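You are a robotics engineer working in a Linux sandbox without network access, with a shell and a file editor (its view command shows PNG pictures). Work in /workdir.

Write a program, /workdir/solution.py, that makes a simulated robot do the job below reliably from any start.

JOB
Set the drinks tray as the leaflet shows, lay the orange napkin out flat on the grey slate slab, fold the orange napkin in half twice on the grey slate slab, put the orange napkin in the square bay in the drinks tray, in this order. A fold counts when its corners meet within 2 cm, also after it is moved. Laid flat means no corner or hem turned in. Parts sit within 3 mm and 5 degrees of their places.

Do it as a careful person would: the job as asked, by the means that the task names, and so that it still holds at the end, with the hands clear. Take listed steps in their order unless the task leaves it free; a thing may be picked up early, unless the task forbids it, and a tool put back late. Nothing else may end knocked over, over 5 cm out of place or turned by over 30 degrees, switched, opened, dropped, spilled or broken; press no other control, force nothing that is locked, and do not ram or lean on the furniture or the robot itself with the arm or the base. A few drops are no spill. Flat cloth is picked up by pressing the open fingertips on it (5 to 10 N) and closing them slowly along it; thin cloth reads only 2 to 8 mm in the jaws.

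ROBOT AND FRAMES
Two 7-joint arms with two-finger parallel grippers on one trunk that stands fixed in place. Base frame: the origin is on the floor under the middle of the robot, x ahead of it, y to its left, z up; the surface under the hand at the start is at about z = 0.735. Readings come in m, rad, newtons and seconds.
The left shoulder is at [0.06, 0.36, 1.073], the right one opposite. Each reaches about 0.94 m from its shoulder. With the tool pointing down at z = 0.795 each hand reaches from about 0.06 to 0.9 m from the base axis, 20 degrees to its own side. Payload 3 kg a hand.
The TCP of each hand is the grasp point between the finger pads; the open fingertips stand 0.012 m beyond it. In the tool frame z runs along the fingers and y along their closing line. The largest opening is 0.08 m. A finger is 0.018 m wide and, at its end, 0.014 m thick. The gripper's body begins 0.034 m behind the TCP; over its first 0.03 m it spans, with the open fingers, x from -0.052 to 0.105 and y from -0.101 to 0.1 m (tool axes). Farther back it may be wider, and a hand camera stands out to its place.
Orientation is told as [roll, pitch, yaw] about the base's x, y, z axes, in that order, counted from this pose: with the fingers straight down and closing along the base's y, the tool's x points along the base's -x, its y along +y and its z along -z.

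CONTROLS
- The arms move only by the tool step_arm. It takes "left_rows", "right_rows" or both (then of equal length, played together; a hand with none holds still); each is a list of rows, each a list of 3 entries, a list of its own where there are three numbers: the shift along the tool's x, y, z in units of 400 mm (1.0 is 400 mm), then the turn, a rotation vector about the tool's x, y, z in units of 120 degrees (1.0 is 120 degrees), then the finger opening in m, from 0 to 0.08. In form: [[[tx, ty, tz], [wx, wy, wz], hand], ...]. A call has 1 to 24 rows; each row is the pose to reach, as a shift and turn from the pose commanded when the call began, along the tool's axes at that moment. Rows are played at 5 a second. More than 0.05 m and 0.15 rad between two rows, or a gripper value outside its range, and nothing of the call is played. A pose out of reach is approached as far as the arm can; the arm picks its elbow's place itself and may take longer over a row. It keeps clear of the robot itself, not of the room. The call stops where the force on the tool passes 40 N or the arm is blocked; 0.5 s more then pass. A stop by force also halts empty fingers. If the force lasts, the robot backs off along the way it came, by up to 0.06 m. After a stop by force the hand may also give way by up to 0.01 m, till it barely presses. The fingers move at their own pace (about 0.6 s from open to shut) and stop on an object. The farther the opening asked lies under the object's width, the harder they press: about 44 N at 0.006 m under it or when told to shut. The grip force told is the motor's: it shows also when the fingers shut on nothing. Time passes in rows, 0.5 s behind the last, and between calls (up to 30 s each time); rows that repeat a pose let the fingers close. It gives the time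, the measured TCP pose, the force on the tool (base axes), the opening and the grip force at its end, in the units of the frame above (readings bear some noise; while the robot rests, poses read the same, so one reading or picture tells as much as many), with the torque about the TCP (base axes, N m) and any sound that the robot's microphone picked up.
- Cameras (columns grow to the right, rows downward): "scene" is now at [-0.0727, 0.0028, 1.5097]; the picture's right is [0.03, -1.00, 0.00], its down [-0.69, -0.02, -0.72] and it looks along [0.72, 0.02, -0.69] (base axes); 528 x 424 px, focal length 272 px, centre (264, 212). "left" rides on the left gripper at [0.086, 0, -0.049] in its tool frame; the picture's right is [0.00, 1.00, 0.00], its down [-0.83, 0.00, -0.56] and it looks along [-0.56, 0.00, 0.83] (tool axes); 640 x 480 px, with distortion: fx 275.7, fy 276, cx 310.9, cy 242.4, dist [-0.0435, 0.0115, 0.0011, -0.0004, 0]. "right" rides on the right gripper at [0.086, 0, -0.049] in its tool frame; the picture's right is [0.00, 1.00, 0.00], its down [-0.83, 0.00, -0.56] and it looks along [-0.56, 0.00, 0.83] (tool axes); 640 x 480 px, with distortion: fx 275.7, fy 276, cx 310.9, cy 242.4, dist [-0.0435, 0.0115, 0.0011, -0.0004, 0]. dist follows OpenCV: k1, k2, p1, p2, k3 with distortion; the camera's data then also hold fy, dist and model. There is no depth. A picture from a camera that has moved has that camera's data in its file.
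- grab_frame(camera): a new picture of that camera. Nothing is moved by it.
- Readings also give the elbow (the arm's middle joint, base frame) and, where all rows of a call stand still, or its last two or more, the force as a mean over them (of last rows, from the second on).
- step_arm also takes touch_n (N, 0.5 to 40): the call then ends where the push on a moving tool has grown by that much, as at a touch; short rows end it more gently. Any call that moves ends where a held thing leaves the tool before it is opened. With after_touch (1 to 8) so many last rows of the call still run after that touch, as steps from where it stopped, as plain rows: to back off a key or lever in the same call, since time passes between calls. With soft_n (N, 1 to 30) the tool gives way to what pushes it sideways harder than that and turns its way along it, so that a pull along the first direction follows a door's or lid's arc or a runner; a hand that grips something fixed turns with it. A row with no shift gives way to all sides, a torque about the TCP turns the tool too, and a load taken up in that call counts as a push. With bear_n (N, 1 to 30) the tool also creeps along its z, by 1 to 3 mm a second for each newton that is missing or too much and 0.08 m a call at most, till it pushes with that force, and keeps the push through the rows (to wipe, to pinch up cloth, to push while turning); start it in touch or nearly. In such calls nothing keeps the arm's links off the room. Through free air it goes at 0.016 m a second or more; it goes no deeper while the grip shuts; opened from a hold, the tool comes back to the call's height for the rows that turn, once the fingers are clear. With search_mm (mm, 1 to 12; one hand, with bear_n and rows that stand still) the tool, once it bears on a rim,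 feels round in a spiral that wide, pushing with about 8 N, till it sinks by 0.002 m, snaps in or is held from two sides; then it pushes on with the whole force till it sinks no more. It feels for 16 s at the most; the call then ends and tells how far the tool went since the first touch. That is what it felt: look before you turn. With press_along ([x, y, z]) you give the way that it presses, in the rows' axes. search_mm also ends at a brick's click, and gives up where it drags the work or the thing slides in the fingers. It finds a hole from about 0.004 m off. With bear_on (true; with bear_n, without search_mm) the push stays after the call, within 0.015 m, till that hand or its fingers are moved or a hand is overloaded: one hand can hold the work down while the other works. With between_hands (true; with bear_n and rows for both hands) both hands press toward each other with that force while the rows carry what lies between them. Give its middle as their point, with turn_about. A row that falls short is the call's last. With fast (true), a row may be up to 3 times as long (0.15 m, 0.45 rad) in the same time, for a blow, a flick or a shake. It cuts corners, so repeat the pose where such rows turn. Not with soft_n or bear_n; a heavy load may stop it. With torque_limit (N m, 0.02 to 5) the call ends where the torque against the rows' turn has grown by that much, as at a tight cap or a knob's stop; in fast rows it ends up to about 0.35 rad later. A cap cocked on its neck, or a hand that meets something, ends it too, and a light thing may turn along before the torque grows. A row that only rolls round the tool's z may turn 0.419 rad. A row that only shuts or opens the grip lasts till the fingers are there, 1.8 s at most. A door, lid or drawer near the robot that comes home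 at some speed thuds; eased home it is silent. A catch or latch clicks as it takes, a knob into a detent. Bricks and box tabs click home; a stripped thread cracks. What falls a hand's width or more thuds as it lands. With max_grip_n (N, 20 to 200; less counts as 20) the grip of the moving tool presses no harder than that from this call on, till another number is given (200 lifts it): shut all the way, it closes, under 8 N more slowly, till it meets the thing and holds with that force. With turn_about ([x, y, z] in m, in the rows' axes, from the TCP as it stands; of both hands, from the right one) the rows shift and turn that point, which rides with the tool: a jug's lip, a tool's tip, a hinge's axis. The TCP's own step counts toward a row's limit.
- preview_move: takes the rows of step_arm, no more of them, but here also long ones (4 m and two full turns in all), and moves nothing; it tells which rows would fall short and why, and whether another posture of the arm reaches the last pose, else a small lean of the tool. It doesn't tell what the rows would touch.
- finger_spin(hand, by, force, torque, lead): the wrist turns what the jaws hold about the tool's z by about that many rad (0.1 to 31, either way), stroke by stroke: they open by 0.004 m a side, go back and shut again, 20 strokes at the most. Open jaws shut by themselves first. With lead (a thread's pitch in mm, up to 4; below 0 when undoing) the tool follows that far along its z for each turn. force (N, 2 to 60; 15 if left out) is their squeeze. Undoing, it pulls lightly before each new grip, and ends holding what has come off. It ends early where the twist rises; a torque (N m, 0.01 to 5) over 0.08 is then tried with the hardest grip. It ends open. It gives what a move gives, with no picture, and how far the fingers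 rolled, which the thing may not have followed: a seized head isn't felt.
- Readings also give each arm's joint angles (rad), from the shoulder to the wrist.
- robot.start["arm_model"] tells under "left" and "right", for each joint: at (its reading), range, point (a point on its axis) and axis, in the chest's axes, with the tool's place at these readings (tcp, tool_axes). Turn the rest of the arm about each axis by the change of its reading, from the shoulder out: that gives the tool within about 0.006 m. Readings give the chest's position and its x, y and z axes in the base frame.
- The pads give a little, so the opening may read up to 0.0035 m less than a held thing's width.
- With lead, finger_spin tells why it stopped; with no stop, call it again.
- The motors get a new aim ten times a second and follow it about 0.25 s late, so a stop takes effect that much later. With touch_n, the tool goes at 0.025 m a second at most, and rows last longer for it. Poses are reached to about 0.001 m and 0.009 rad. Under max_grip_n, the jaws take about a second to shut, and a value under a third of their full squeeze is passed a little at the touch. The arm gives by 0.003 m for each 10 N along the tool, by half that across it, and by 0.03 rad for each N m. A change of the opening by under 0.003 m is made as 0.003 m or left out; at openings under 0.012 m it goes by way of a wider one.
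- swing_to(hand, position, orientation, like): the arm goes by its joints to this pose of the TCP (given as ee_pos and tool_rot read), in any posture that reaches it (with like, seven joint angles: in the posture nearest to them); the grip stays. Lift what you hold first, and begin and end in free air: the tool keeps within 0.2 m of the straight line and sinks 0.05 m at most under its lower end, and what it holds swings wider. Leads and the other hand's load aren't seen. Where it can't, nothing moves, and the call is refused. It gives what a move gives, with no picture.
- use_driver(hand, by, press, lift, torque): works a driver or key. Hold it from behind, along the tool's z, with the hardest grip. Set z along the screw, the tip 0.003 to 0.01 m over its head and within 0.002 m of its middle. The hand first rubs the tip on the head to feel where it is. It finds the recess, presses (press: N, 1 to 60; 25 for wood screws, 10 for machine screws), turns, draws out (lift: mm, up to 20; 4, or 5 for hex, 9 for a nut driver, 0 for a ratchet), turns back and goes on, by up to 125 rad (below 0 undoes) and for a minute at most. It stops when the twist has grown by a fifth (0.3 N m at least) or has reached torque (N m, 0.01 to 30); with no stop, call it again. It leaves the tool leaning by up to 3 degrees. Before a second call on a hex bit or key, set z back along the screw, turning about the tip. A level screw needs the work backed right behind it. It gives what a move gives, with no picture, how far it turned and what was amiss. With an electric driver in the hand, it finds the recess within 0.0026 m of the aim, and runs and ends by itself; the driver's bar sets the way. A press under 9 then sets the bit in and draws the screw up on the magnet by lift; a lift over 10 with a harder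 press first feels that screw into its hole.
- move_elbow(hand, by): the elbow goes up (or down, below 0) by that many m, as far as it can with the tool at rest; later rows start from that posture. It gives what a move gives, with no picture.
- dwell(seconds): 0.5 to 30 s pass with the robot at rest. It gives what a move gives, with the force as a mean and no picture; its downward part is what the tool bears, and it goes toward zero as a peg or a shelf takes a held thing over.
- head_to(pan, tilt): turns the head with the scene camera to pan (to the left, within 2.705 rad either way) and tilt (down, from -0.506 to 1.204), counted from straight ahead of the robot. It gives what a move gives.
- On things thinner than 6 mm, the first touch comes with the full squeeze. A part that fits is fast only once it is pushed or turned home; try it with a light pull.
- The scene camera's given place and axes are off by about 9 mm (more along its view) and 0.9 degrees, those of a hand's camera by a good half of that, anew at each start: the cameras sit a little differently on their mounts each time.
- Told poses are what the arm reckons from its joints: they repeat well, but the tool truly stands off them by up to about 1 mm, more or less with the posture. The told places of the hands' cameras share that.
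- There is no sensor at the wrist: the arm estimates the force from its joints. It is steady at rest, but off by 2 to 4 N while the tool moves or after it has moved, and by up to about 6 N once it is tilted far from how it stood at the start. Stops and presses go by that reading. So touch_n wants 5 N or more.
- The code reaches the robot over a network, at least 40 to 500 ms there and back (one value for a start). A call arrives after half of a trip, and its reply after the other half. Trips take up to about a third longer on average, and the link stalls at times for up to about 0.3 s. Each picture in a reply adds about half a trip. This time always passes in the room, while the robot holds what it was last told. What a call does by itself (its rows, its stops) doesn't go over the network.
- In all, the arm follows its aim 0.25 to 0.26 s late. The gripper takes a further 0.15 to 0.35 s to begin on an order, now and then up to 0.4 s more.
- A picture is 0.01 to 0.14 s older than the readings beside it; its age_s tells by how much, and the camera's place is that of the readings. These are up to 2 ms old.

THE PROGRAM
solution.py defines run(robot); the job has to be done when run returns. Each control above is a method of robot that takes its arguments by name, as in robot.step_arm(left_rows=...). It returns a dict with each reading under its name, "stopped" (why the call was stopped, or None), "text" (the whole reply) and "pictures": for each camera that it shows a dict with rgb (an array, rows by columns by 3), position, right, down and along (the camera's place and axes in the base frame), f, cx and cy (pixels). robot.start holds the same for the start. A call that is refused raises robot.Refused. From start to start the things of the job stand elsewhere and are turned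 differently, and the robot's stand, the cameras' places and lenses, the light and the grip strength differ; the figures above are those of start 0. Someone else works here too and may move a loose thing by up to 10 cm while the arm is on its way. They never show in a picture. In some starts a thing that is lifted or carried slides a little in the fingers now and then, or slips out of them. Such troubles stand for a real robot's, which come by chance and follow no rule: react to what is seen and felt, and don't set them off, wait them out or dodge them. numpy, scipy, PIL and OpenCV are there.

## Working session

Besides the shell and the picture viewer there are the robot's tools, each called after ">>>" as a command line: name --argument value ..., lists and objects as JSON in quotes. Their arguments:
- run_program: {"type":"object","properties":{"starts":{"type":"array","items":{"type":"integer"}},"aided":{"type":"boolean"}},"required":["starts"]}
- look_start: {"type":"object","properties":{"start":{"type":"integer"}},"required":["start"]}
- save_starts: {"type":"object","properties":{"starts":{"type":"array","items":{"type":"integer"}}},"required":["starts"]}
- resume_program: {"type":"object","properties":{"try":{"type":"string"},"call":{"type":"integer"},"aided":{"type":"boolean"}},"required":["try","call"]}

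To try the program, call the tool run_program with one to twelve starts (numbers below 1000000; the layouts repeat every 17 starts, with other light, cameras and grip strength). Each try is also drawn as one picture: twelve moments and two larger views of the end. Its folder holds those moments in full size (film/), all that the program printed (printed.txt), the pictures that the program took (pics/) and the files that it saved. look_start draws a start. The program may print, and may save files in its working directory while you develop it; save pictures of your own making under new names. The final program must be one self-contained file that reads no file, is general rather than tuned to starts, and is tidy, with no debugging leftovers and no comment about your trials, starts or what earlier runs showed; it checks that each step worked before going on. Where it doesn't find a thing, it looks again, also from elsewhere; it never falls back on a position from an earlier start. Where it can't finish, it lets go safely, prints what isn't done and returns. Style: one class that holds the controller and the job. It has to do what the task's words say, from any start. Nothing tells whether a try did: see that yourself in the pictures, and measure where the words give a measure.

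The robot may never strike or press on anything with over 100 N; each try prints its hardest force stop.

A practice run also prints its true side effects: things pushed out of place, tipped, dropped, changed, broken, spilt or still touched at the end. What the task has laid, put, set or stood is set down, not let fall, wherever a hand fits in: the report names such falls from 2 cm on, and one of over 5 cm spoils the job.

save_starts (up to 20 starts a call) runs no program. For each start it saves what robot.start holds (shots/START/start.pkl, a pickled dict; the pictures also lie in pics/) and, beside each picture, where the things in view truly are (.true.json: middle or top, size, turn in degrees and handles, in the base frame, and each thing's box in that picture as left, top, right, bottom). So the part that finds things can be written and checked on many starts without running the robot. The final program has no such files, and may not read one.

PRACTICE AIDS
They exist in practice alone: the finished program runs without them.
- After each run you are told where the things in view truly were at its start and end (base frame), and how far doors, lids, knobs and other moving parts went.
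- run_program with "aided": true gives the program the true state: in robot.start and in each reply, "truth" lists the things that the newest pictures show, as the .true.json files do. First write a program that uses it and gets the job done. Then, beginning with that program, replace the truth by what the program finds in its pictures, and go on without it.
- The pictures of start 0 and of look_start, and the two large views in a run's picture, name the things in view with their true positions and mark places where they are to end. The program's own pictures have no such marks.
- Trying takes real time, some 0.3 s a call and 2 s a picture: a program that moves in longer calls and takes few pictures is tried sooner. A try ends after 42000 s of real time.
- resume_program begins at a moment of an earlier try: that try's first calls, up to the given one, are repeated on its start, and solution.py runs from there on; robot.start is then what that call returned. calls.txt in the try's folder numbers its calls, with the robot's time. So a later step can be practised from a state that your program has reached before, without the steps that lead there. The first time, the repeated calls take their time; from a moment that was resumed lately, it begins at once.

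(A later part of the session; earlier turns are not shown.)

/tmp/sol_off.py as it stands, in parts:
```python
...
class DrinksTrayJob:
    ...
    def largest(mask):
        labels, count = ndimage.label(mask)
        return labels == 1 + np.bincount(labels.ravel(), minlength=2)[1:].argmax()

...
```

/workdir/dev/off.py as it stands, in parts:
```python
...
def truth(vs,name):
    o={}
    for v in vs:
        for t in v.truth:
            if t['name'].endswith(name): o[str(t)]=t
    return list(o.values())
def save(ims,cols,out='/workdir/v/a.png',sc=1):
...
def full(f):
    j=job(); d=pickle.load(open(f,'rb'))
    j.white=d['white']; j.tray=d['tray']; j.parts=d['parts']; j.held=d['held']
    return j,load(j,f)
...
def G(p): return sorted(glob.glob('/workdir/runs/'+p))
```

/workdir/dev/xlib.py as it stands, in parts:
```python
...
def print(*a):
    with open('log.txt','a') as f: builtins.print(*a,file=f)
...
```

```bash
cd /workdir && cat dev/p7_clothvision.py dev/p2_camera.py dev/xp.py dev/x11.py dev/mock.py dev/build.sh
```

```text
    # -------------------------------------------------------- seeing the napkin

    def find_slab(self, view):
        """The slab's low and high corner: the grey patch, with the napkin on it, left of the tray."""
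        places = self.grid((0.45, self.tray[1]), (1.0, self.tray[1] + 0.7), 0.002)
        colours, seen = self.plan_view(view, at(places, TABLE))
        red, yellow, light = self.tones(view, colours)
        grey = seen & (red > -0.25) & (red + yellow < 0.08) & (light < -0.2)
        grey = self.largest(ndimage.binary_opening(grey, np.ones((5, 5))))
        self.slab = np.array([[places[grey][:, k][order].item() for k, order in enumerate(ends)]
                              for ends in np.argsort(places[grey], axis=0)[[40, -40]]])
        tray_end = self.on_tray(TRAY_HALF * np.array([(1, 1), (1, -1), (-1, 1), (-1, -1)]))[:, 1].max()
        self.stage = np.array([self.slab[:, 0].mean(), (max(tray_end + 0.02, self.slab[0, 1]) + self.slab[1, 1]) / 2])
        beside = self.grid((self.slab[0, 0], self.slab[1, 1] + 0.028), self.slab[1] + (0.05, 0.2), 0.015).reshape(-1, 2)
        self.heap = np.concatenate([at(beside, TABLE + 0.01), at(beside, TABLE + 0.03), at(beside + (0, 0.07), TABLE + 0.05)])

    @staticmethod
    def largest(mask):
        labels, count = ndimage.label(mask)
        return labels == 1 + np.bincount(labels.ravel(), minlength=2)[1:].argmax()

    def see_napkin(self, view, height=TABLE + 0.002, area=None):
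        """The napkin's outline, anticlockwise in steps of 2 mm."""
        low, high = self.slab + [[0.003 - TABLE_MARGIN, -0.14], [0.06, 0.1]] if area is None else area
        places = self.grid(low, high, 0.001)
        colours, seen = self.plan_view(view, at(places, height))
        red, yellow, light = self.tones(view, colours)
        on_slab = np.all((places > self.slab[0] + 0.005) & (places < self.slab[1] - 0.005), axis=-1)
        on_slab &= np.any(np.abs(self.in_tray(places)) > TRAY_HALF + [0.03, 0.015], axis=-1)
        orange = np.where(on_slab, red > 0.25, ((red > 0.56) | (red > yellow + 0.24)) & (light > -0.55))
        mask = ndimage.binary_fill_holes(self.largest(ndimage.binary_opening(orange & seen, np.ones((3, 3)))))
        if mask.sum() < 3000:
            return None
        contour = max(cv2.findContours(mask.T.astype(np.uint8), cv2.RETR_EXTERNAL, cv2.CHAIN_APPROX_NONE)[0], key=len)[::-1, 0]
        contour = low + 0.001 * ndimage.gaussian_filter1d(contour.astype(float), 1.5, axis=0, mode="wrap")
        run = np.append(0.0, np.cumsum(length(np.diff(contour, axis=0))))
        outline = np.column_stack([np.interp(np.arange(0, run[-1], 0.002), run, values) for values in contour.T])
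        napkin = SimpleNamespace(outline=outline, share=1e-6 * mask.sum() / NAPKIN ** 2, centre=places[mask].mean(axis=0),
                                 corners=self.outline_corners(outline), points=self.quadrilateral(outline))
        napkin.sides = np.roll(napkin.points, -1, axis=0) - napkin.points
        napkin.whole = np.array([self.is_whole(outline, self.corner_near(napkin, point)) for point in napkin.points])
        return napkin

    @staticmethod
    def straight_run(points):
        """Direction and length of the straight stretch with which a piece of outline begins."""
        for count in range(8, len(points)):
            way = unit(points[count] - points[2])
            if np.abs((points[2:count] - points[2]) @ across(way)).max() > 0.0015 + 0.00004 * count:
                break
        return unit(points[min(count - 1, 20)] - points[2]), 0.002 * (count - 1)

    def outline_corners(self, outline):
        """The outline's sharp points, each with the two edges that leave it."""
        turn = wrap(bearing(np.roll(outline, -10, axis=0) - outline) - bearing(outline - np.roll(outline, 10, axis=0)))
        corners = []
        for index in np.flatnonzero((turn == ndimage.maximum_filter1d(turn, 15, mode="wrap")) & (turn > 0.7)):
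            piece = outline.take(index + np.arange(-10, 11), axis=0, mode="wrap")
            index += np.argmax(piece[5:-5] @ across(piece[0] - piece[-1])) - 5
            around = np.roll(outline, -index, axis=0)
            ways, runs = zip(self.straight_run(around), self.straight_run(np.roll(around[::-1], 1, axis=0)))
            corners.append(SimpleNamespace(index=index, point=around[0], ways=np.array(ways), runs=np.array(runs),
                                           angle=(bearing(ways[1]) - bearing(ways[0])) % (2 * np.pi)))
        return corners

    def corner_near(self, napkin, point, reach=0.015):
        return min((c for c in napkin.corners if length(c.point - point) < reach), key=lambda c: length(c.point - point), default=None)

    @staticmethod
    def quadrilateral(outline):
        """The four points of an outline that enclose the most, anticlockwise from the near right one."""
        diagonals = heading(np.radians(cv2.minAreaRect(outline.astype(np.float32))[2] + np.arange(45, 360, 90)))
        points = outline[np.argmax(outline @ diagonals.T, axis=0)]
        for k in list(range(4)) * 2:
            points[k] = outline[np.argmax(outline @ across(points[k - 1] - points[k - 3]))]
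        return np.roll(points, -points.sum(axis=1).argmin(), axis=0)

    @staticmethod
    def is_whole(outline, corner):
        """Whether two straight hems run right up to this point and meet there squarely."""
        if corner is None:
            return False
        around = np.roll(outline, -corner.index, axis=0)
        starts, ways = around[[9, -9]], unit(around[[24, -24]] - around[[9, -9]])
        return abs(ways[0] @ ways[1]) < 0.26 and np.abs(np.sum((corner.point - starts) * across(ways), axis=1)).max() < 0.008

    @staticmethod
    def depth_in(napkin, point):
        return cv2.pointPolygonTest(napkin.outline.astype(np.float32), point.tolist(), True)
    # ----------------------------------------------------------------- cameras

    def look(self, camera):
        return self.view_of(camera, self.robot.grab_frame(camera=camera)["pictures"][camera])

    def view_of(self, camera, picture):
        rgb = cv2.GaussianBlur(np.asarray(picture["rgb"], np.float32), (0, 0), 0.6)
        view = SimpleNamespace(
            camera=camera, rgb=rgb, origin=np.array(picture["position"], float),
            axes=Rotation.from_matrix(np.column_stack([picture[k] for k in ("right", "down", "along")])).as_matrix(),
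            focal=np.array([picture["f"], picture.get("fy", picture["f"])]),
            centre=np.array([picture["cx"], picture["cy"]]), dist=np.array(picture.get("dist", np.zeros(5)), float),
            free=np.ones(rgb.shape[:2], np.uint8))
        if camera in HANDS:
            view.tool, view.gap = self.pose(camera), self.width(camera)
            self.mask_fingers(view)
        return view

    def mask_fingers(self, view):
        """Mark the pixels that the camera's own hand covers."""
        position, axes = view.tool
        view.free[:] = 1
        for side in (-1, 1):
            for low, high in zip(FINGER[:-1], FINGER[1:]):
                corners = np.array([(x * half, side * (view.gap / 2 + y), z) for z, half, inner, outer in (low, high)
                                    for x in (-1, 1) for y in (inner, outer)])
                self.paint(view, view.free, position + corners @ axes.T, 0)
        palm = np.array([(x, y, -0.037) for x in (-0.02, 0.02) for y in np.linspace(-0.04, 0.04, 5)])
        view.free[max(0, int(self.project(view, position + palm @ axes.T)[:, 1].min())):] = 0
        margin = 4 if self.mount[view.camera].any() else 22
        view.free = cv2.erode(view.free, cv2.getStructuringElement(cv2.MORPH_ELLIPSE, (2 * margin + 1,) * 2))

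    def paint(self, view, canvas, points, value):
        cv2.fillConvexPoly(canvas, cv2.convexHull(np.round(self.project(view, points)).astype(np.int32)), value)

    def frame(self, view):
        """The camera's place and axes with the error of its mount taken out."""
        mount = self.mount[view.camera]
        return view.origin + view.axes @ mount[:3], turned(view.axes, mount[3:])

    def project(self, view, points):
        origin, axes = self.frame(view)
        local = (points - origin) @ axes
        depth = np.maximum(local[..., 2], 0.005)
        x, y = local[..., 0] / depth, local[..., 1] / depth
        k1, k2, p1, p2, k3 = view.dist[:5]
        r2 = np.minimum(x * x + y * y, 3.0)
        gain = 1 + r2 * (k1 + r2 * (k2 + r2 * k3)) + np.clip(2 * (p1 * y + p2 * x), -0.02, 0.02)
        return np.stack([x * gain + p2 * r2, y * gain + p1 * r2], axis=-1) * view.focal + view.centre

    def rays(self, view, pixels):
        matrix = np.array([[view.focal[0], 0, view.centre[0]], [0, view.focal[1], view.centre[1]], [0, 0, 1]])
        flat = cv2.undistortPoints(np.asarray(pixels, float).reshape(-1, 1, 2), matrix, view.dist)
        return unit(at(flat.reshape(np.shape(pixels)), 1.0) @ self.frame(view)[1].T)

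    @staticmethod
    def sample(image, pixels):
        flat = np.asarray(pixels, np.float32).reshape(-1, 2)
        padded = np.resize(flat, (-(-max(len(flat), 1) // 512), 512, 2))
        values = cv2.remap(image, padded, None, cv2.INTER_LINEAR, borderMode=cv2.BORDER_REPLICATE)
        return values.reshape(-1, *image.shape[2:])[:len(flat)].reshape(pixels.shape[:-1] + image.shape[2:])

    def in_sight(self, view, pixels, free=None):
        size = np.array(view.rgb.shape[1::-1])
        return np.all((pixels > 2) & (pixels < size - 3), axis=-1) & (self.sample(view.free if free is None else free, pixels) > 0)

    @staticmethod
    def grid(low, high, pitch):
        return np.stack(np.meshgrid(*(np.arange(a, b, pitch) for a, b in zip(low, high)), indexing="ij"), axis=-1)

    def plan_view(self, view, points):
        """The colours at these points of the room, and which of them the view shows."""
        pixels = self.project(view, points)
        return self.sample(view.rgb, pixels), self.in_sight(view, pixels)

    def tones(self, view, rgb=None):
        """Redness, yellowness and lightness, each as a logarithm and counted from the bay's lining."""
        tone = np.log(((view.rgb if rgb is None else rgb) + 14.0) / (self.white[view.camera] + 14.0).astype(np.float32))
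        return tone[..., 0] - tone[..., 1], tone[..., 1] - tone[..., 2], np.maximum(tone[..., 0], tone[..., 1])

    def edge_strength(self, view, pixels, normals, offsets, rising=False):
        """How sharply the colour changes along each normal; where rising is set, only getting brighter counts."""
        probes = pixels[:, None] + offsets[:, None] * normals[:, None]
        profile = sum(self.sample(view.rgb, probes + k * across(normals)[:, None]) for k in (-1, 0, 1)) / 3
        slope = 2 * ndimage.gaussian_filter1d(profile, 1.1, axis=1, order=1, mode="nearest")
        return np.where(np.reshape(rising, (-1, 1)), np.maximum(slope.sum(-1), 0) / 3 ** 0.5, length(slope))

    def find_edges(self, view, pixels, normals, reach, rising=False, free=None):
        """Where the picture's edges cross these normals, and how clear they are (0 to 1)."""
        offsets = np.arange(-reach - 2, reach + 2.01, 0.5)
        strength = self.edge_strength(view, pixels, normals, offsets, rising)[:, 3:-3]
        middle, offsets = strength[:, 1:-1], offsets[4:-4]
        peaks = (middle >= strength[:, :-2]) & (middle > strength[:, 2:])
        best = np.argmax(peaks * middle * np.exp(-0.5 * (offsets / reach) ** 2), axis=1)
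        rows = np.arange(len(best))
        before, peak, after = (strength[rows, best + k] for k in range(3))
        shift = offsets[best] + np.clip(0.25 * (after - before) / np.maximum(2 * peak - before - after, 1e-6), -0.5, 0.5)
        seen = np.all([self.in_sight(view, pixels + k * (reach + 1) * normals, free) for k in (-1, 0, 1)], axis=0)
        return pixels + shift[:, None] * normals, seen * peaks[rows, best] * ramp(peak, 3.0, 17.0)

import glob,traceback
class XP(X):
    def look(s,c):
        v=super().look(c)
        if s.slab is not None: s.ntop=s.n; s.tell(s.tag)
        return v
    def tell(s,tag):
        try:
            n=s.nap(); C=s.corners()
            print('SHOT',s.n,tag,s.state['time_s'],'open',n['lies_open'],'top',n['top_z'],np.round((C-[0,0,TABLE])*1e3).astype(int).tolist(),'sides',np.round(length(C-np.roll(C,1,0))*1e3))
        except Exception as e: print('SHOT',s.n,tag,'no truth')
    def mark(s,a,b):
        f=glob.glob(f'{s.ntop:03d}*.pkl')[0]; d=pickle.load(open(f,'rb')); d.setdefault('marks',[]).append((a,b)); pickle.dump(d,open(f,'wb'))
    def survey_napkin(s):
        s.tag='top'; n=super().survey_napkin(); s.tag='mid'
        print(f'NAP {n.share:.2f}',n.whole.astype(int),np.round(length(n.sides)*1e3).astype(int)); return n
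    def pinch(s,h,spot,axes,*a):
        d=axes[:2,1]*s.opening[h]/2; s.mark(spot-d,spot+d)
        try: super().pinch(h,spot,axes,*a)
        finally: s.log('pinch',h)
    def drag(s,a,b,*k): s.mark(a,b); super().drag(a,b,*k)
    def hang(s,*a):
        r=super().hang(*a); print(f'SPAN {r:.3f}'); n=s.ntop; s.tag='hang'; s.look('scene'); s.tag='mid'; s.ntop=n; return r
    ROUNDS=10
    def study(s,cams):
        n=s.ntop; s.tag='study'
        for c in cams: s.look(c)
        s.tag='mid'; s.ntop=n
    def corners_below(s,*a):
        s.tag='low'
        try: return super().corners_below(*a)
        finally: s.tag='mid'
    def gaps(s,m):
        C=s.corners(); D=length(C[:,None]-C[None]); print('GAPS',m,np.sort(np.round(D[np.triu_indices(4,1)]*1e3).astype(int)))
    def recover(s,m):
        print('MISHAP',m,[f.name for f in traceback.extract_tb(m.__traceback__)][1:],s.state['time_s']); super().recover(m)
    def prepare(s):
        try: s.set_tray()
        except Unfinished as e: print('TRAY',e); raise
        s.tag='start'; s.find_slab(s.view_from_above(np.array([0.69,s.tray[1]+0.37])))
        print('INIT',s.slab.ravel(),s.stage,s.state['time_s']); s.keep()
    KEEP=('mount','white','tray','parts','leaflet','heap','slab','stage')
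    def keep(s): pickle.dump({k:getattr(s,k) for k in s.KEEP},open('state.pk','wb'))
    @classmethod
    def resume(cls,robot,run):
        st=pickle.load(open(sorted(glob.glob(f'/workdir/runs/{run}/*.pkl'))[0],'rb'))['st']; st.update({k:v for k,v in robot.start.items() if k!='pictures'})
        st.update(robot.dwell(seconds=0.5))
        s=cls(SimpleNamespace(start=st)); s.robot=robot; s.__dict__.update(pickle.load(open(f'/workdir/runs/{run}/state.pk','rb'))); s.keep()
        s.opening={h:0.0 if s.width(h)<0.012 else min(0.08,s.width(h)) for h in HANDS}; print('INIT'); return s
    def crumple(s,rng):
        n=s.survey_napkin(); k=rng.integers(4); p=n.points[k]+0.03*unit(n.centre-n.points[k]); a=s.footing('left',p,[0,-1.57])
        s.hover('left',p,a); s.pinch('left',p,a,3); m=s.stage-[0.03,0.0]; y=rng.uniform(-3,1.5)
        s.carry({'left':[(m,0.38,y)]},0.04); s.carry({'left':[(m+rng.uniform(-.05,.05,2),z,y) for z in (0.28,0.2,0.12,0.05)]},0.03); s.release(['left'])
def guarded(f):
    def run(robot):
        try: f(robot)
        except Exception: print('CRASH',traceback.format_exc()[-700:])
    return run
import os
@guarded
def run(robot):
    s=XP(robot); s.prepare(); k=int(''.join(c for c in os.getcwd().split('start')[-1] if c.isdigit()) or 0)
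    try:
        n=s.spread_napkin(); print('FLAT',s.state['time_s'])
        s.fold_once(n); n=s.survey_napkin(); s.gaps(1); s.fold_again(n); n=s.survey_napkin(); s.gaps(2)
        s.stow(n,*((0.02,0.05),(0.038,0.056))[k%2]); s.tag='bay'; s.inspect(at(s.on_tray(BAY_MIDDLE),TRAY_FLOOR),1); s.gaps(3)
    except (Unfinished,Mishap) as e: print('END',e,[f.name for f in traceback.extract_tb(e.__traceback__)][1:]); s.put_down()
# smoke test: python3 dev/mock.py top1.pkl top2.pkl ... (textures advance at every release); runs solution.run with set_tray skipped
import sys,os,pickle,glob,numpy as np,cv2
files=[os.path.abspath(f) for f in sys.argv[1:]]
exec(compile(open('/workdir/solution.py').read(),'/workdir/solution.py','exec'))
os.system('rm -rf /tmp/mock; mkdir -p /tmp/mock'); os.chdir('/tmp/mock')
D=[pickle.load(open(f,'rb')) for f in files]
class R:
    class Refused(Exception): pass
    def __init__(r):
        r.start=pickle.load(open('/workdir/shots/0/start.pkl','rb')); r.start['truth']=D[0]['truth']; r.s={k:v for k,v in r.start.items() if k!='pictures'}; r.j=DrinksTrayJob(r); r.k=0; r.calls=0
    def step_arm(r,left_rows=None,right_rows=None,**o):
        r.j.state=r.s; r.s['stopped']=None; r.s['text']=''; r.calls+=1; adv=False
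        assert not(left_rows and right_rows) or len(left_rows)==len(right_rows)
        for h,rows in (('left',left_rows),('right',right_rows)):
            if not rows: continue
            assert len(rows)<=24; p,a=r.j.pose(h); lp,la=p,a; r.s['time_s']+=0.2*len(rows)+0.7
            for t,w,g in rows:
                q=p+a@np.array(t)*0.4; b=turned(a,np.array(w)*np.radians(120)); assert 0<=g<=0.08,g
                assert length(q-lp)<0.05 and length(turn_between(la,b))<0.15,(length(q-lp),length(turn_between(la,b))); lp,la=q,b
            if r.j.spare_reach(h,q,b)<-0.003: sys.stdout.write(f'short {h} {q}\n')
            q[2]=max(q[2],0.7485); r.s[h+'_ee_pos']=q.round(4).tolist(); r.s[h+'_tool_rot']=Rotation.from_matrix(b@FINGERS_DOWN).as_euler('xyz').round(3).tolist()
            adv|=h=='left' and (r.s[h+'_width']<0.01<g or 'bear_n' in o and g>0.05); r.s[h+'_width']=max(g,0.002)
        r.k=min(r.k+adv,len(D)-1); return dict(r.s)
    def dwell(r,seconds): return dict(r.s)
    def grab_frame(r,camera):
        d=D[r.k]; j=r.j; j.mount=d['mount']
        if camera=='scene': return dict(pictures=r.start['pictures'],truth=d['truth'])
        j.state=d['st']; src=j.view_of(d['cam'],d['pic']); j.state=r.s; p,a=j.pose(camera)
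        pic=dict(d['pic'],position=p+a@EYE,right=a@[0,1,0],down=a@[-0.83,0,-0.56],along=a@GAZE); v=j.view_of(camera,pic)
        ray=j.rays(v,np.stack(np.meshgrid(np.arange(640.),np.arange(480.)),-1)); o=j.frame(v)[0]
        pic['rgb']=j.sample(src.rgb,j.project(src,o+ray*((TABLE+0.002-o[2])/np.minimum(ray[...,2],-0.01))[...,None])).astype(np.uint8)
        return dict(pictures={camera:pic},truth=d['truth'])
def fake(s):
    for k in ('mount','white','tray'): setattr(s,k,D[0][k])
    s.parts=[p for p in D[0]['parts'] if p.seat is not None]
DrinksTrayJob.set_tray=fake
if os.environ.get('FLAT'): DrinksTrayJob.lies_flat=lambda s,n:True
r=R(); run(r); sys.stdout.write(f'ok {r.calls} calls {r.s["time_s"]:.0f} s\n'); os.system(r"grep -v '^SHOT\|^pinch' log.txt | cut -c1-150 | head -${H:-14}")
#!/bin/bash
cd /workdir
if [ -z "$1" ]; then cat dev/p[0-9]*.py dev/tail.py > solution.py; else cat dev/p[0-9]*.py dev/xlib.py $(for f in "$@"; do echo dev/$f; done) > solution.py; fi
python3 dev/lint.py
```

```bash
cd /workdir && cat dev/p6_tray.py; cat dev/xlib.py
```

```text
    # ----------------------------------------------------------- taking stock

    def tour(self, hand):
        """Pictures of the tray and the table round it from this hand's side."""
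        self.make_room_for(hand)
        views = []
        for x, y, z, yaw, pitch in TOURS[hand] if self.mount[hand].any() else CLOSE_LOOKS[hand] + TOURS[hand]:
            self.travel(hand, (x, self.tray[1] + y, z + 0.08 * bool(self.held[hand])), attitude(yaw, pitch), None if self.held[hand] else 0.08)
            views.append(self.look(hand))
        return views

    def locate_tray(self, views):
        """Find the tray in one hand's pictures and, the first time, the mount of that hand's camera from it."""
        hand = views[0].camera
        mount, rough = self.mount[hand], self.spot_tray(views)
        calibrate = None if mount.any() else hand
        fits = []
        for angle in (rough[2], rough[2] + np.pi) if calibrate else (self.tray[2],):
            self.tray, self.mount[hand] = np.append(self.on_tray(BAY_MIDDLE, rough) - BAY_MIDDLE[0] * heading(angle), angle), mount
            self.follow_tray()
            fits.append((np.median(self.fit_tray(views, (18, 10, 5), calibrate)), self.tray, self.mount[hand]))
        _, self.tray, self.mount[hand] = max(fits, key=lambda fit: fit[0])
        for view in views:
            self.mask_fingers(view)
        if np.median(self.fit_tray(views, (3, 2), calibrate)) < 0.5:
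            raise Unfinished("the tray is not found")
        self.follow_tray()
        if calibrate:
            self.balance_colours(views)

    def survey(self):
        """Find the tray, the leaflet, the parts that sit in their places and the loose ones."""
        self.parts = [part for part in self.parts if part.seat is not None]
        views = []
        for hand in HANDS:
            tour = self.tour(hand)
            self.locate_tray(tour)
            views += tour[-len(TOURS[hand]):]
        self.find_leaflet(views)
        self.find_heap(views)
        seated = [goal for goal in self.goals() if self.sits_well(views, goal)]
        self.parts = [goal for goal in self.goals() if any(top.seat == goal.seat and top.foot[2] >= goal.foot[2] for top in seated)]
        for kind in COUNTS:
            if self.missing(kind):
                self.parts += self.detect(views, kind, self.missing(kind))
        for kind in BLOBS:
            for point in self.blobs(views, kind, self.missing(kind) + 2) if self.missing(kind) else ():
                part = self.fit_tumbled(self.inspect(point), kind, point)
                least = 0.33 if np.any(length((self.heap - point)[:, :2]) < 0.02) else 0.15
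                new = all(length(self.middle(part) - self.middle(other)) > 0.02 for other in self.of_kind(kind))
                if new and part.quality > 0.5 and part.quality * part.vote > least:
                    self.parts.append(part)
                if not self.missing(kind):
                    break

    def missing(self, kind):
        return COUNTS[kind] - len(self.of_kind(kind))

    def of_kind(self, kind):
        return [part for part in self.parts if part.kind == kind]

    def follow_tray(self):
        for part in self.parts:
            if part.seat is not None:
                part.foot[:2] = self.on_tray(part.seat)

    # ---------------------------------------------------------- choosing grips

    @staticmethod
    def grip_poses(part, pitches, yaws):
        """The tool's poses for grips on the part with these angles to its axis."""
        pitches, yaws = (angles.ravel() for angles in np.meshgrid(pitches, yaws, indexing="ij"))
        slant = np.minimum(np.abs(pitches), 1.3)
        heights = GRIPS[part.kind][0] + 0.012 * np.cos(slant) + 0.009 * np.sin(slant)
        axes = rotation(swing(UP, part.axis)) @ Rotation.from_euler("yz", np.c_[pitches, yaws]).as_matrix() @ FINGERS_DOWN
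        short = 0.004 * ramp(slant, 0.4, 0.7)
        return part.foot + (heights - short * np.cos(slant))[:, None] * part.axis - short[:, None] * axes[..., 2], axes

    def grip_costs(self, hand, part, spread):
        """For each pitch and yaw, how cramped and awkward a grip on the part is."""
        positions, axes = self.grip_poses(part, PITCHES, YAWS)
        opening = GRIPS[part.kind][1] + spread
        lean, twist = self.lean_and_twist(hand, positions, axes)
        twist = np.abs(twist - self.easy_yaw(hand, positions))
        spare = np.minimum(self.spare_reach(hand, positions, axes), self.spare_reach(hand, positions + 0.06 * UP, axes))
        tips = positions[:, 2] - np.abs(axes[:, 2]) @ [0.009, opening / 2 + 0.014, 0.012]
        possible = (spare > 0.003) & (spare < 0.5) & (twist < 2.7) & (length(lean) < 1.3)
        possible &= (tips > self.surface_points(part)[:, 2].min() + 0.001) & (SIDE[hand] * positions[:, 1] > -0.24)
        costs = np.full(len(positions), np.inf)
        if possible.any():
            room = self.clearance(hand, positions[possible], axes[possible], opening, self.obstacles(part))
            grazing_view = ramp((axes @ GAZE)[:, 2], -0.8, -0.45)
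            awkward = 0.8 * length(lean) ** 2 + 0.5 * grazing_view + 0.4 * ramp(spare, 0.02, 0.0) + 0.3 * ramp(twist, 2.3, 2.7) + 0.02 * twist
            costs[possible] = 8 * np.exp(-room / 0.005) + awkward[possible]
        return costs.reshape(len(PITCHES), len(YAWS))

    def plan_move(self, part, goal, known):
        """The cheapest hand, pitch and yaws to take the part and put it at the goal."""
        plans = []
        for hand in HANDS:
            for end in (part, goal):
                if (hand, id(end)) not in known:
                    known[hand, id(end)] = self.grip_costs(hand, end, 0.016 if end.seat is None else 0.008)
            wheeling = 0.2 * np.abs(np.sin(PITCHES))[:, None, None] * wrap(YAWS[:, None] - YAWS) ** 2 * (part.axis @ goal.axis > 0.99)
            total = known[hand, id(part)][:, :, None] + known[hand, id(goal)][:, None, :] + wheeling
            pitch, take, put = np.unravel_index(total.argmin(), total.shape)
            plans.append(SimpleNamespace(cost=1.0 + total.min(), hand=hand, part=part, goal=goal, pitch=PITCHES[pitch], take=YAWS[take], put=YAWS[put]))
        return min(plans, key=lambda plan: plan.cost)

    def halfway_spots(self, part, margin):
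        """Free places in front of the tray and in its bay where the part can be put down, the roomiest first."""
        places = self.grid((0.55, self.tray[1] - 0.2), (0.82, 0.14), 0.01).reshape(-1, 2)
        inside = self.in_tray(places)
        in_bay = np.all(np.abs(inside - BAY_MIDDLE) < BAY_HALF - margin, axis=1)
        others = np.concatenate([self.heap] + [self.surface_points(other) for other in self.parts if other is not part])[:, :2]
        room = length(places[:, None] - others).min(axis=1)
        score = np.where((room > margin) & (in_bay | (np.abs(inside[:, 1]) > TRAY_HALF[1] + margin)), np.minimum(room, margin + 0.03), -1.0)
        score -= 0.05 * length(places - [0.6, 0.0])
        spots = []
        while score.max() > 0 and len(spots) < 3:
            best = score.argmax()
            spots.append(at(places[best], TRAY_FLOOR if in_bay[best] else TABLE))
            score[length(places - places[best]) < 0.08] = -1.0
        return spots

    def plan_step(self, candidates, goal):
        """The move to the goal or, where new grips on the way are easier, the first move of that way."""
        known = {}
        direct = min((self.plan_move(part, goal, known) for part in candidates), key=lambda plan: (plan.cost, -plan.part.axis[2]))
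        part, ways = direct.part, [(direct.cost, direct)]
        if direct.cost > 3.5:
            radius, height = PROFILES[part.kind].max(axis=0)
            standing = [self.part(part.kind, spot) for spot in self.halfway_spots(part, 0.04)]
            lying = [self.part(part.kind, spot + radius * UP - axis * height / 2, axis)
                     for spot in (self.halfway_spots(part, max(0.04, height / 2 + 0.01)) if part.axis[2] < 0.8 else ())
                     for axis in at(heading(YAWS[::6]), 0.0)]
            everything, self.parts = self.parts, [other for other in self.parts if other is not part]
            onward = [(0.0, goal)]
            for stops in (standing, lying):
                may_roll = [stop.axis[2] < 0.5 and stop.foot[2] < TRAY_FLOOR + radius - 0.001 for stop in stops]
                onward += [(2 * risk + min(rest + self.plan_move(stop, then, known).cost for rest, then in onward), stop)
                           for risk, stop in zip(may_roll, stops)]
            ways = [(rest + plan.cost, plan) for rest, stop in onward for plan in [self.plan_move(part, stop, known)]]
            self.parts = everything
        cost, plan = min(ways, key=lambda way: way[0])
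        if cost > 60:
            raise Unfinished(f"the hands cannot get at the {goal.kind}")
        return plan

    # --------------------------------------------------------- setting the tray

    def carried(self, hand, pose=None):
        """The held part as it is in the room when the tool has this pose."""
        position, axes = pose or self.pose(hand)
        held = self.held[hand]
        return self.part(held.kind, position + axes @ held.foot, axes @ held.axis)

    def note_held(self, hand, part):
        position, axes = self.pose(hand)
        self.held[hand] = self.part(part.kind, (part.foot - position) @ axes, part.axis @ axes)

    def see_again(self, hand, part, span):
        """Correct a loose part's place from a new picture; False if it is not there."""
        upright = part.axis[2] > 0.95
        freedoms = SLIDING if upright else np.vstack([SLIDING, self.pivoting(part, self.middle(part), UP)])
        hidden = PROFILES["ring"][-1, 1] if part.kind == "stopper" and upright else 0.0
        seen = self.fit_part([self.look(hand)], part, span, freedoms, hidden)
        if seen.quality > 0.45:
            part.foot, part.axis = seen.foot, seen.axis
        return seen.quality > 0.45

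    def take(self, plan):
        """Grip the part; False if it is not there."""
        hand, part, width = plan.hand, plan.part, GRIPS[plan.part.kind][1]

        def grip():
            return [pose[0] for pose in self.grip_poses(part, plan.pitch, plan.take)]

        self.make_room_for(hand)
        above = self.surface_points(part)[:, 2].max() + 0.03
        if self.travel(hand, at(grip()[0], above), grip()[1], width + 0.016) or not self.see_again(hand, part, 0.007):
            return False
        self.move(hand, at(grip()[0], above), grip()[1])
        self.move(hand, *grip(), step=0.005, touch_n=7)
        if self.pose(hand)[0][2] > grip()[0][2] + 0.004 or not self.see_again(hand, part, 0.004):
            return False
        self.move(hand, *grip())
        self.fingers(hand, [width + 0.008, width + 0.002, width - 0.004, 0.0])
        if abs(self.width(hand) - width) > 0.007:
            self.fingers(hand, [width + 0.016])
            return False
        self.parts = [other for other in self.parts if other is not part]
        self.see_again(hand, part, 0.003)
        self.note_held(hand, part)
        return True

    def holds(self, hand):
        return self.width(hand) > GRIPS[self.held[hand].kind][1] / 2

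    def bring(self, hand, position, axes):
        """Travel with the held part; False if it is lost on the way or the hand does not get there."""
        for _ in range(3):
            if self.travel(hand, position, axes):
                self.fingers(hand, [0.0] * 2)
            if not self.holds(hand) or length(self.pose(hand)[0] - position) < 0.015:
                return self.holds(hand)
        return False

    def check_held(self, view, hidden=0.0):
        """Follow the held part if it has clearly slid or turned between the pads."""
        part, (position, axes) = self.carried(view.camera), view.tool
        freedoms = np.vstack([axes.T[::2] @ FLOATING, self.pivoting(part, position, axes[:, 1])])
        still = self.fit_part([view], part, 0.0005, axes.T[1:2] @ FLOATING, hidden)
        moved = max((self.fit_part([view], part, span, freedoms, hidden) for span in (0.003, 0.007, 0.012)), key=lambda fit: fit.quality)
        if moved.quality > max(0.55, still.quality + 0.2):
            self.note_held(view.camera, moved)

    def pose_for(self, hand, goal, axes):
        """The tool's pose near these axes that brings the held part to the goal."""
        held = self.held[hand]
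        axes = rotation(swing(axes @ held.axis, goal.axis)) @ axes
        return goal.foot - axes @ held.foot, axes

    def aim_at_seat(self, view, goal):
        """Correct the goal from a picture taken over it; False if the tray is not where it was."""
        self.paint_part(view, view.free, self.carried(view.camera), 0, 0.003)
        before = self.tray
        if self.fit_tray([view], (6, 3, 2))[0] < 0.4:
            self.tray = before
            return False
        self.follow_tray()
        goal.foot[:2] = self.on_tray(goal.seat)
        return True

    def put(self, plan):
        """Set the held part down at the plan's goal; False if it is lost or does not go in."""
        hand, goal = plan.hand, plan.goal
        depth = CLOSES[goal.kind][1] if goal.kind in CLOSES else TRAY_TOP - TRAY_FLOOR
        axes = self.grip_poses(goal, plan.pitch, plan.put)[1][0]
        for reach in (4, 6, 9):
            position, axes = self.pose_for(hand, goal, axes)
            if not self.bring(hand, position + (depth + 0.02) * UP, axes):
                return False
            view = self.look(hand)
            self.check_held(view)
            if goal.seat is not None and not self.aim_at_seat(view, goal):
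                self.locate_tray(self.tour(hand))
                goal.foot[:2] = self.on_tray(goal.seat)
                if not self.bring(hand, self.pose_for(hand, goal, axes)[0] + (depth + 0.02) * UP, axes):
                    return False
            position, axes = self.pose_for(hand, goal, axes)
            self.move(hand, position + (depth + 0.005) * UP, axes, step=0.01)
            self.move(hand, position + (depth + 0.003) * UP, axes)
            self.move(hand, position - 0.006 * UP, axes, step=0.003, touch_n=6)
            if self.holds(hand) and goal.seat is not None and self.pose(hand)[0][2] > position[2] + 0.0015:
                self.fingers(hand, [0.0] * 3, bear_n=8, search_mm=reach, press_along=(-UP @ axes).tolist())
                self.check_held(self.look(hand), depth)
            if not self.holds(hand):
                return False
            if self.middle(self.carried(hand))[2] < self.middle(goal)[2] + min(0.005, depth / 2):
                self.let_go(hand, goal)
                return True
        return False

    def let_go(self, hand, part):
        self.fingers(hand, [GRIPS[part.kind][1] + 0.008] * 2)
        self.held[hand] = None
        self.parts.append(part)
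        self.move(hand, self.pose(hand)[0] + 0.04 * UP, step=0.02)

    def sits_well(self, views, part):
        depth = CLOSES[part.kind][1] if part.kind in CLOSES else TRAY_TOP - TRAY_FLOOR
        views = [view for view in views if self.in_sight(view, self.project(view, self.middle(part)[None]), self.unhidden(view, part))[0]]
        if not views or self.colour_vote(views, part) < 0.25:
            return False
        fits = [self.fit_part([view], part, 0.003, SLIDING, depth + 0.001) for view in views]
        return np.median([fit.quality for fit in fits]) > 0.55 and length(np.median([fit.foot for fit in fits], axis=0) - part.foot) < 0.0036

    def confirm(self, plan):
        """See that a part just let go sits in its place, pressing a closure home if it stands proud."""
        hand, part = plan.hand, plan.goal
        if self.sits_well([self.look(hand)], part):
            return True
        if part.kind in CLOSES:
            axes = self.pose(hand)[1]
            top = part.foot + PROFILES[part.kind][-1, 1] * UP - 0.012 * axes[:, 2]
            self.move(hand, top + 0.025 * UP, axes, 0.0)
            self.move(hand, top - 0.01 * UP, step=0.003, touch_n=15)
            self.move(hand, top + 0.03 * UP, step=0.02)
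        views = self.inspect(self.middle(part), 2)
        self.fit_tray(views)
        self.follow_tray()
        if not self.sits_well(views, part):
            part.seat = None
        return part.seat is not None

    def goals(self):
        """The parts as the leaflet shows them, in its order."""
        goals = []
        for closure, (base, depth) in CLOSES.items():
            for kind, rise in ((base, 0.0), (closure, PROFILES[base][-1, 1] - depth)):
                goals.append(self.part(kind, at(self.on_tray(SEATS[base][0]), TRAY_FLOOR + rise), seat=SEATS[base][0]))
        far_first = sorted(SEATS["glass"], key=lambda seat: seat[0] / 2 - self.on_tray(seat)[0])
        return goals + [self.part("glass", at(self.on_tray(seat), TRAY_FLOOR), seat=seat) for seat in far_first]

    def open_goals(self):
        return [goal for goal in self.goals() if all(part.seat != goal.seat for part in self.of_kind(goal.kind))]

    def seat_part(self, goal):
        """Bring a part to its seat; False if it is not found, is lost or does not sit well."""
        for _ in range(5):
            goal.foot[:2] = self.on_tray(goal.seat)
            candidates = [part for part in self.of_kind(goal.kind) if part.seat is None]
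            for part in candidates:
                if length(part.foot - goal.foot) < 0.003 and part.axis[2] > 0.995:
                    part.foot, part.axis, part.seat = goal.foot, UP, goal.seat
                    return True
            plan = self.plan_step(candidates, goal) if candidates else None
            if not plan or not self.take(plan):
                return False
            if not self.put(plan):
                self.put_back(plan)
                return False
            if plan.goal is goal:
                return self.confirm(plan)
        return False

    def put_back(self, plan):
        """Return a part that would not go in to where it was taken from."""
        plan.goal, plan.put = plan.part, plan.take
        if self.holds(plan.hand) and not self.put(plan) and self.holds(plan.hand):
            raise Unfinished(f"the {plan.part.kind} cannot be set down")
        self.held[plan.hand] = None

    def set_tray(self):
        """Fill the seats, taking stock anew after anything unforeseen and at the end."""
        self.tray = self.spot_tray([self.view_of("scene", self.robot.start["pictures"]["scene"])])
        self.survey()
        for _ in range(10):
            for goal in self.open_goals():
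                if not self.seat_part(goal):
                    break
            self.survey()
            if not self.open_goals():
                return
        raise Unfinished("the tray lacks its " + ", ".join(goal.kind for goal in self.open_goals()))

import pickle, time, builtins
def print(*a):
    with open('log.txt','a') as f: builtins.print(*a,file=f)
np.set_printoptions(precision=4,suppress=True,linewidth=200)
class X(DrinksTrayJob):
    t0=time.time(); n=0
    def log(s,m,h='left'):
        print(m,s.state['time_s'],round(time.time()-s.t0,1),s.state[h+'_ee_pos'],s.state[h+'_tool_rot'],s.state[h+'_ft_force'],s.state[h+'_width'],s.state[h+'_grasp_force'],(s.state['stopped'] or '')[:70],[l for l in s.state['text'].split('\n') if 'reach' in l or 'sound' in l or 'search' in l or 'felt' in l])
    def snap(s,c,name=''):
        rep=s.robot.grab_frame(camera=c)
        s.n+=1
        pickle.dump(dict(mount=s.mount,white=s.white,tray=s.tray,parts=s.parts,held=s.held,pic=rep['pictures'][c],cam=c,truth=rep.get('truth'),st={k:v for k,v in s.state.items() if k not in('pictures',)}),open(f'{s.n:03d}{name}.pkl','wb'))
        if 'truth' in rep: s.state['truth']=rep['truth']
        return rep
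    def nap(s):
        return [t for t in s.state['truth'] if 'napkin' in t['name']][0]
    def corners(s): return np.array(s.nap()['own_corners'])
    def yawto(s,h,p,yaw,pitch=0,opening=None,step=0.04):
        p0,R=s.pose(h); e=Rotation.from_matrix(R@FINGERS_DOWN).as_euler('xyz')
        mid=lambda q: bearing(q-s.shoulder[h])-SIDE[h]*0.785
        p=np.array(p,float)
        y0=mid(p0)+wrap(e[2]-mid(p0)); y1=mid(p)+wrap(yaw-mid(p))
        return s.through(h,[(p0+(p-p0)*k,attitude(y0+(y1-y0)*k,e[1]+(pitch-e[1])*k,e[0]*(1-k))) for k in (1/3,2/3,1)],opening,step)
    def xpinch(s,h,xy,yaw,pitch=0,w=0.04,force=7,z0=0.765):
        s.yawto(h,at(xy,0.82),yaw,pitch,w); s.move(h,at(xy,z0))
        s.move(h,at(xy,0.735),step=0.005,touch_n=6); s.log('touch',h)
        s.fingers(h,[w,w]+list(np.arange(w-0.005,0.004,-0.005))+[0,0],bear_n=force)
        s.fingers(h,[0]); s.log('pinch',h)
    def play(s,paths,**o):
        r=super().play(paths,**o); s.left_to_go={h:np.round((s.pose(h)[0]-p[-1][0])*1e3,1) for h,p in paths.items()}
        if r or 'search_mm' in o or 'reach' in s.state['text'] or 'sound' in s.state['text']:
            for h in paths: s.log(f'  !{h} {s.left_to_go[h]}',h)
        return r
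    tag=''
    def look(s,c):
        return s.view_of(c,s.snap(c,s.tag)['pictures'][c])
    NAMES={'decanter':'decanter','stopper':'glass stopper','pot':'olive pot','lid':'pot lid','glass':'liqueur glass','ring':'stopper ring'}
    def err(s,p):
        T=[t for t in s.state.get('truth') or [] if t['name'].endswith(s.NAMES[p.kind])]
        if not T: return None
        c=p.foot+p.axis*PROFILES[p.kind][-1,1]/2
        return np.round(min((c-t['centre'] for t in T),key=length)*1e3,1)
    def survey(s):
        s.tag='sv'; super().survey(); print('SURVEY',s.state['time_s'],s.tray,' '.join(f"{p.kind[:3]}({p.foot[0]:.2f},{p.foot[1]:.2f}){getattr(p,'vote',0)*getattr(p,'quality',0):.2f}" for p in s.parts))
    def plan_step(s,c,g):
        p=super().plan_step(c,g); print('PLAN',g.kind,p.hand,f'cost {p.cost:.1f}',np.round(np.degrees([p.pitch,p.take,p.put])),p.part.foot,p.goal.foot,'' if p.goal is g else f'RELAY {p.goal.axis}',s.state['time_s']); return p
    def take(s,p):
        s.tag='t'+p.part.kind; r=super().take(p); s.log(f' take {r}',p.hand); return r
    def put(s,p):
        s.tag='p'+p.part.kind; r=super().put(p); s.log(f' put {r} {s.err(p.goal)}',p.hand); return r
    def fit_part(s,views,part,*a,**k):
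        r=super().fit_part(views,part,*a,**k)
        if s.tag!='sv': print('   fit',s.n,r.kind,np.round((r.foot-part.foot)*1e3,1),np.round(np.degrees(r.axis-part.axis),1),f'q {r.quality:.2f} err',s.err(r))
        return r
    def fit_tray(s,*a,**k):
        t=s.tray; r=super().fit_tray(*a,**k); print('   tray',s.n,np.round((s.tray-t)*1e3,1),np.round(r,2)); return r
    def fit_tumbled(s,v,k,c):
        t=time.time(); r=super().fit_tumbled(v,k,c); T=[t for t in s.state.get('truth') or [] if t['name'].endswith(s.NAMES[k])]
        T=min(T,key=lambda t:length(t['centre']-c),default={})
        print('TUMBLED',s.n,k,c,r.axis,f'q {r.quality:.2f} v {r.vote:.2f}',s.err(r),'tilt',round(np.degrees(np.arccos(r.axis[2]))),T.get('tilt'),round(time.time()-t)); return r
    def sits_well(s,v,p):
        r=super().sits_well(v,p)
        if (len(v)<3 and (not r or len(v)==2)) or (len(v)>2 and r!=any(q.kind==p.kind and q.seat==p.seat for q in s.parts) and p.kind!='pot'): print('SITS',s.n,p.kind,r,s.err(p))
        return r
    def check_held(s,v,*a):
        h=s.held[v.camera]; super().check_held(v,*a)
        if s.held[v.camera] is not h: print('SLID',s.n,h.kind,(s.held[v.camera].foot-h.foot)*1e3,s.err(s.carried(v.camera)))
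```

```bash
cd /workdir && cat dev/off.py dev/cv.py dev/lp.py dev/fl.py; python3 dev/lp.py 020_start36 020_start20 | cut -c1-200 | tail -60
```

```text
import glob,pickle,sys,os
src=''.join(open(f).read() for f in sorted(glob.glob('/workdir/dev/p[0-9]*.py')))
open('/tmp/sol_off.py','w').write(src)
exec(compile(src,'/tmp/sol_off.py','exec'),globals())
np.set_printoptions(precision=4,suppress=True,linewidth=200)
SURVEY=[0,1,19,3,5,6,24,9,10,28,12,13]
def job():
    return DrinksTrayJob(SimpleNamespace(start=pickle.load(open('/workdir/shots/0/start.pkl','rb'))))
def load(j,f):
    d=pickle.load(open(f,'rb')); j.state.update(d['st'])
    if 'mount' in d: j.mount=d['mount']
    v=j.view_of(d.get('cam','right'),d['pic']); v.truth=d.get('truth'); v.raw=d['pic']['rgb']; v.d=d; return v
def truth(vs,name):
    o={}
    for v in vs:
        for t in v.truth:
            if t['name'].endswith(name): o[str(t)]=t
    return list(o.values())
def save(ims,cols,out='/workdir/v/a.png',sc=1):
    ims=[np.clip(i,0,255).astype(np.uint8) for i in ims]
    ims=[np.dstack([i]*3) if i.ndim==2 else i for i in ims]
    H=max(i.shape[0] for i in ims);W=max(i.shape[1] for i in ims)
    ims=[cv2.copyMakeBorder(i,0,H-i.shape[0]+1,0,W-i.shape[1]+1,0) for i in ims]
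    while len(ims)%cols: ims.append(ims[0]*0)
    im=np.vstack([np.hstack(ims[i:i+cols]) for i in range(0,len(ims),cols)])[:,:,::-1]
    if sc!=1: im=cv2.resize(im,None,fx=sc,fy=sc,interpolation=cv2.INTER_AREA if sc<1 else cv2.INTER_CUBIC)
    cv2.imwrite(out,im)
def label(im,t):
    im=np.ascontiguousarray(np.clip(im,0,255).astype(np.uint8)); cv2.putText(im,t,(2,11),0,0.38,(0,0,0),3); cv2.putText(im,t,(2,11),0,0.38,(255,255,0),1); return im
NAMES={'decanter':'decanter','stopper':'glass stopper','pot':'olive pot','lid':'pot lid','glass':'liqueur glass','ring':'stopper ring'}
def trueparts(j,vs):
    return [j.part(k,[*t['centre'][:2],t['foot_top_z'][0]]) for k,n in NAMES.items() for t in truth(vs,n)]
def survey(s):
    cal=pickle.load(open('/workdir/dev/cal.pkl','rb'))
    j=job(); j.mount=cal[s][0]; j.tray=cal[s][1]['right']
    vs=[load(j,f) for f in sorted(glob.glob(f'/workdir/runs/006_start{s}/*.pkl'))]
    j.balance_colours(vs[:5]); j.balance_colours(vs[5:8])
    return j,vs
def full(f):
    j=job(); d=pickle.load(open(f,'rb'))
    j.white=d['white']; j.tray=d['tray']; j.parts=d['parts']; j.held=d['held']
    return j,load(j,f)
def dots(im,P,c,sc=1):
    for q in P: cv2.circle(im,tuple(np.round(np.clip((q+0.5)*sc-0.5,-9999,9999)).astype(int).tolist()),1 if sc>1.5 else 0,c,-1)
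def overlay(j,v,parts=None,sc=1):
    im=cv2.resize(v.raw,None,fx=sc,fy=sc,interpolation=cv2.INTER_CUBIC)
    for p in (j.parts+([j.carried(v.camera)] if j.held.get(v.camera) else []) if parts is None else parts):
        try: dots(im,j.outline(v,p)[1],(255,0,255),sc)
        except Exception as e: pass
    P=j.tray_edges(v,False)[0]; dots(im,j.project(v,at(j.on_tray(P),P[:,2])),(0,255,255),sc)
    return im
def G(p): return sorted(glob.glob('/workdir/runs/'+p))
# usage: cv.py cols scale files... : plan views of the slab with outline, corners, true corners
exec(open('/workdir/dev/off.py').read())
def slab_of(f):
    g=os.path.dirname(f)+'/state.pk'
    if os.path.exists(g) and 'slab' in pickle.load(open(g,'rb')): return pickle.load(open(g,'rb'))['slab']
    T=[t for t in pickle.load(open(f,"rb"))["truth"] or [] if "slab" in t["name"]]
    if T: return np.array(T[0]["top"][:2])+np.array([[-.178,-.165],[.178,.165]])
    g=sorted(glob.glob(os.path.dirname(f)+'/*start.pkl')) or sorted(glob.glob('/workdir/runs/*_'+os.path.dirname(f).split('_')[1]+'/*start.pkl'))
    j,v=full(g[0]); j.find_slab(v); return j.slab
def plan(f,sc=0.7,marks=True):
    j,v=full(f); j.slab=slab_of(f); n=j.see_napkin(v)
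    low=j.slab[0]-[0.05,0.04]; high=j.slab[1]+[0.01,0.03]
    P=j.grid(low,high,0.001/sc)[::-1,::-1]; col,seen=j.plan_view(v,at(P,TABLE+0.002))
    T=truth([v],'napkin') if v.truth else []; T=T[0] if T else {}
    im=label(col*seen[...,None],f"{f.split('/')[-2][9:]}/{os.path.basename(f)[:-4]} {T.get('lies_open')} a{(n.share if n else 0):.2f}")
    px=lambda q:tuple(((P[0,0]-np.array(q[:2]))*1000*sc)[::-1].round().astype(int).tolist())
    for i,q in enumerate(T.get('own_corners',[])):
        cv2.circle(im,px(q),2,(0,0,255),-1); cv2.putText(im,f"{i}:{(q[2]-TABLE)*1e3:.0f}",tuple(np.add(px(q),4).tolist()),0,0.3,(255,255,255),1)
    if n and marks:
        for c in j.outline_corners(n.outline):
            for w,r in zip(c.ways,c.runs): cv2.line(im,px(c.point),px(c.point+w*0.025),(0,255,0) if j.is_whole(n.outline,c) else (0,200,255),1)
    for a,b in v.d.get('marks',[]): cv2.arrowedLine(im,px(a),px(b),(255,255,255),1,tipLength=0.06)
    return im
if __name__=='__main__':
    save([plan(f,float(sys.argv[2]),not os.environ.get('N')) for f in sys.argv[3:]],int(sys.argv[1]))
import sys,re
for r in sys.argv[1:]:
    print('\n==',r,end=''); on=False
    for l in open(f'/workdir/runs/{r}/log.txt'):
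        on|=l.startswith('INIT') or l.startswith('CRASH')
        w=l.split()
        if not on or not w: continue
        if w[0]=='SHOT':
            if w[2]=='top': print(f'\n{w[1]}:{w[5] if "open" in l else ""}',end=' ')
        elif w[0]=='NAP': print(''.join(re.findall(r'\[.*?\]',l)[0][1:-1].split()),end=' ')
        elif w[0]=='pinch': print('p%.1f'%(1e3*float(re.findall(r'\] ([\d.]+) ([\d.]+) ',l)[-1][0])),end=' ')
        elif w[0]=='SPAN': print('S'+w[1][2:],end=' ')
        elif w[0]=='MISHAP': f=re.findall(r"'(\w+)'",l); print('MIS',*[h for h in('left','right') if h in l],'>'.join(x for x in f if x not in('spread_napkin','open_out')).replace('check_',''),end=' ')
        elif w[0][0]=='!':
            if 'changed by as' not in l: print(w[0][:2]+('(lost)' if 'held thing' in l else '(arm)' if 'other arm' in l else '(reach)' if 'reach' in l else '(force)' if 'force' in l else '(?)'),end=' ')
        else: print(re.sub(r'(\.\d{3})\d+',r'\1',l.strip())[:150],end=' ')
print()
# fl.py RUN from to: hands and true corners (mm) per picture
exec(open('/workdir/dev/off.py').read())
for f in G(sys.argv[1]+'/*.pkl'):
    n=int(os.path.basename(f)[:3])
    if int(sys.argv[2])<=n<=int(sys.argv[3]):
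        d=pickle.load(open(f,'rb')); st=d['st']; T=[t for t in d['truth'] or [] if 'napkin' in t['name']]
        mm=lambda p:','.join(str(int(round(x))) for x in (np.array(p)-[0,0,TABLE])*1e3)
        print(os.path.basename(f)[:-4],d['cam'][0],*[h[0].upper()+mm(st[h+'_ee_pos'])+f"/{st[h+'_width']*1e3:.0f}" for h in HANDS if st[h+'_ee_pos'][0]>0.4],'|',*[mm(c) for c in (T[0]['own_corners'] if T else [])])

== 020_start36INIT [0.54   0.096 0.898  0.428] [0.719  0.262] 1780.6 
235:0.3 0010 p2.5 p2.2 S317 p10.9 S231 
242:0.74 1111 
243:0.96 1111 FLAT 1941.0 
244:0.97 1111 p2.2 p1.9 
250:0.48 1111 GAPS 1 [  5  32 257 258 259 259] p2.5 
253:0.25 1101 GAPS 2 [ 7 22 27 27 33 33] !r(lost) p3.1 GAPS 3 [ 4 16 17 28 42 43] 
== 020_start20INIT [0.54   0.144 0.898  0.476] [0.719 0.327] 1433.7 
208:0.33 0001 p2.3 MIS right trail !l(reach) 
211:0.48 0001 p11.3 !l(reach) MIS left trail>carry>arrival 
212:0.52 0001 p2.1 !r(arm) MIS right trail 
215:0.62 1001 
216:0.68 1001 p2.3 p2.3 S224 
220:0.73 1111 
221:0.99 1111 FLAT 1737.7 
222:0.98 0110 
223:0.98 1111 p2.1 p10.8 
229:0.5 1111 GAPS 1 [ 10  13 252 252 255 256] p10.8 
232:0.26 1011 GAPS 2 [ 9 15 21 27 34 41] p3.5 GAPS 3 [18 18 20 20 29 37] 
```

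```bash
cd /workdir && ls runs/020_start36/*.pkl | tail -16 | xargs -n1 basename | tr '\n' ' '; python3 - <<'E'
exec(open('/workdir/dev/off.py').read())
ims=[]
for f in [G('020_start36/235*')[0],G('020_start36/251*')[0]]:
    j,v=full(f); im=v.raw
    r=im[...,0].astype(float); m=(im[...,0]>1.6*im[...,1].astype(float))
    m=j.largest(m); ys,xs=np.nonzero(m); print(xs.min(),xs.max(),ys.min(),ys.max())
    c=r[ys.min():ys.max(),xs.min():xs.max()]; lo,hi=np.percentile(r[m],[2,99.5])
    c=np.clip((c-lo)/(hi-lo)*255,0,255); s=600/max(c.shape); ims.append(cv2.resize(c,None,fx=s,fy=s,interpolation=cv2.INTER_CUBIC))
save(ims,2)
print(truth([v],'napkin'))
E
```

```text
241hang.pkl 242top.pkl 243top.pkl 244top.pkl 245low.pkl 246low.pkl 247study.pkl 248study.pkl 249study.pkl 250top.pkl 251study.pkl 252study.pkl 253top.pkl 254study.pkl 255study.pkl 256bay.pkl 397 639 0 397
0 639 180 463
[{'name': 'orange napkin', 'centre': [0.626, 0.262, 0.746], 'corners': [[0.688, 0.37, 0.736], [0.569, 0.373, 0.742], [0.574, 0.154, 0.736], [0.689, 0.162, 0.742]], 'top_z': 0.784, 'own_corners': [[0.689, 0.162, 0.742], [0.664, 0.153, 0.751], [0.688, 0.37, 0.736], [0.692, 0.361, 0.737]], 'lies_open': 0.4}]
```

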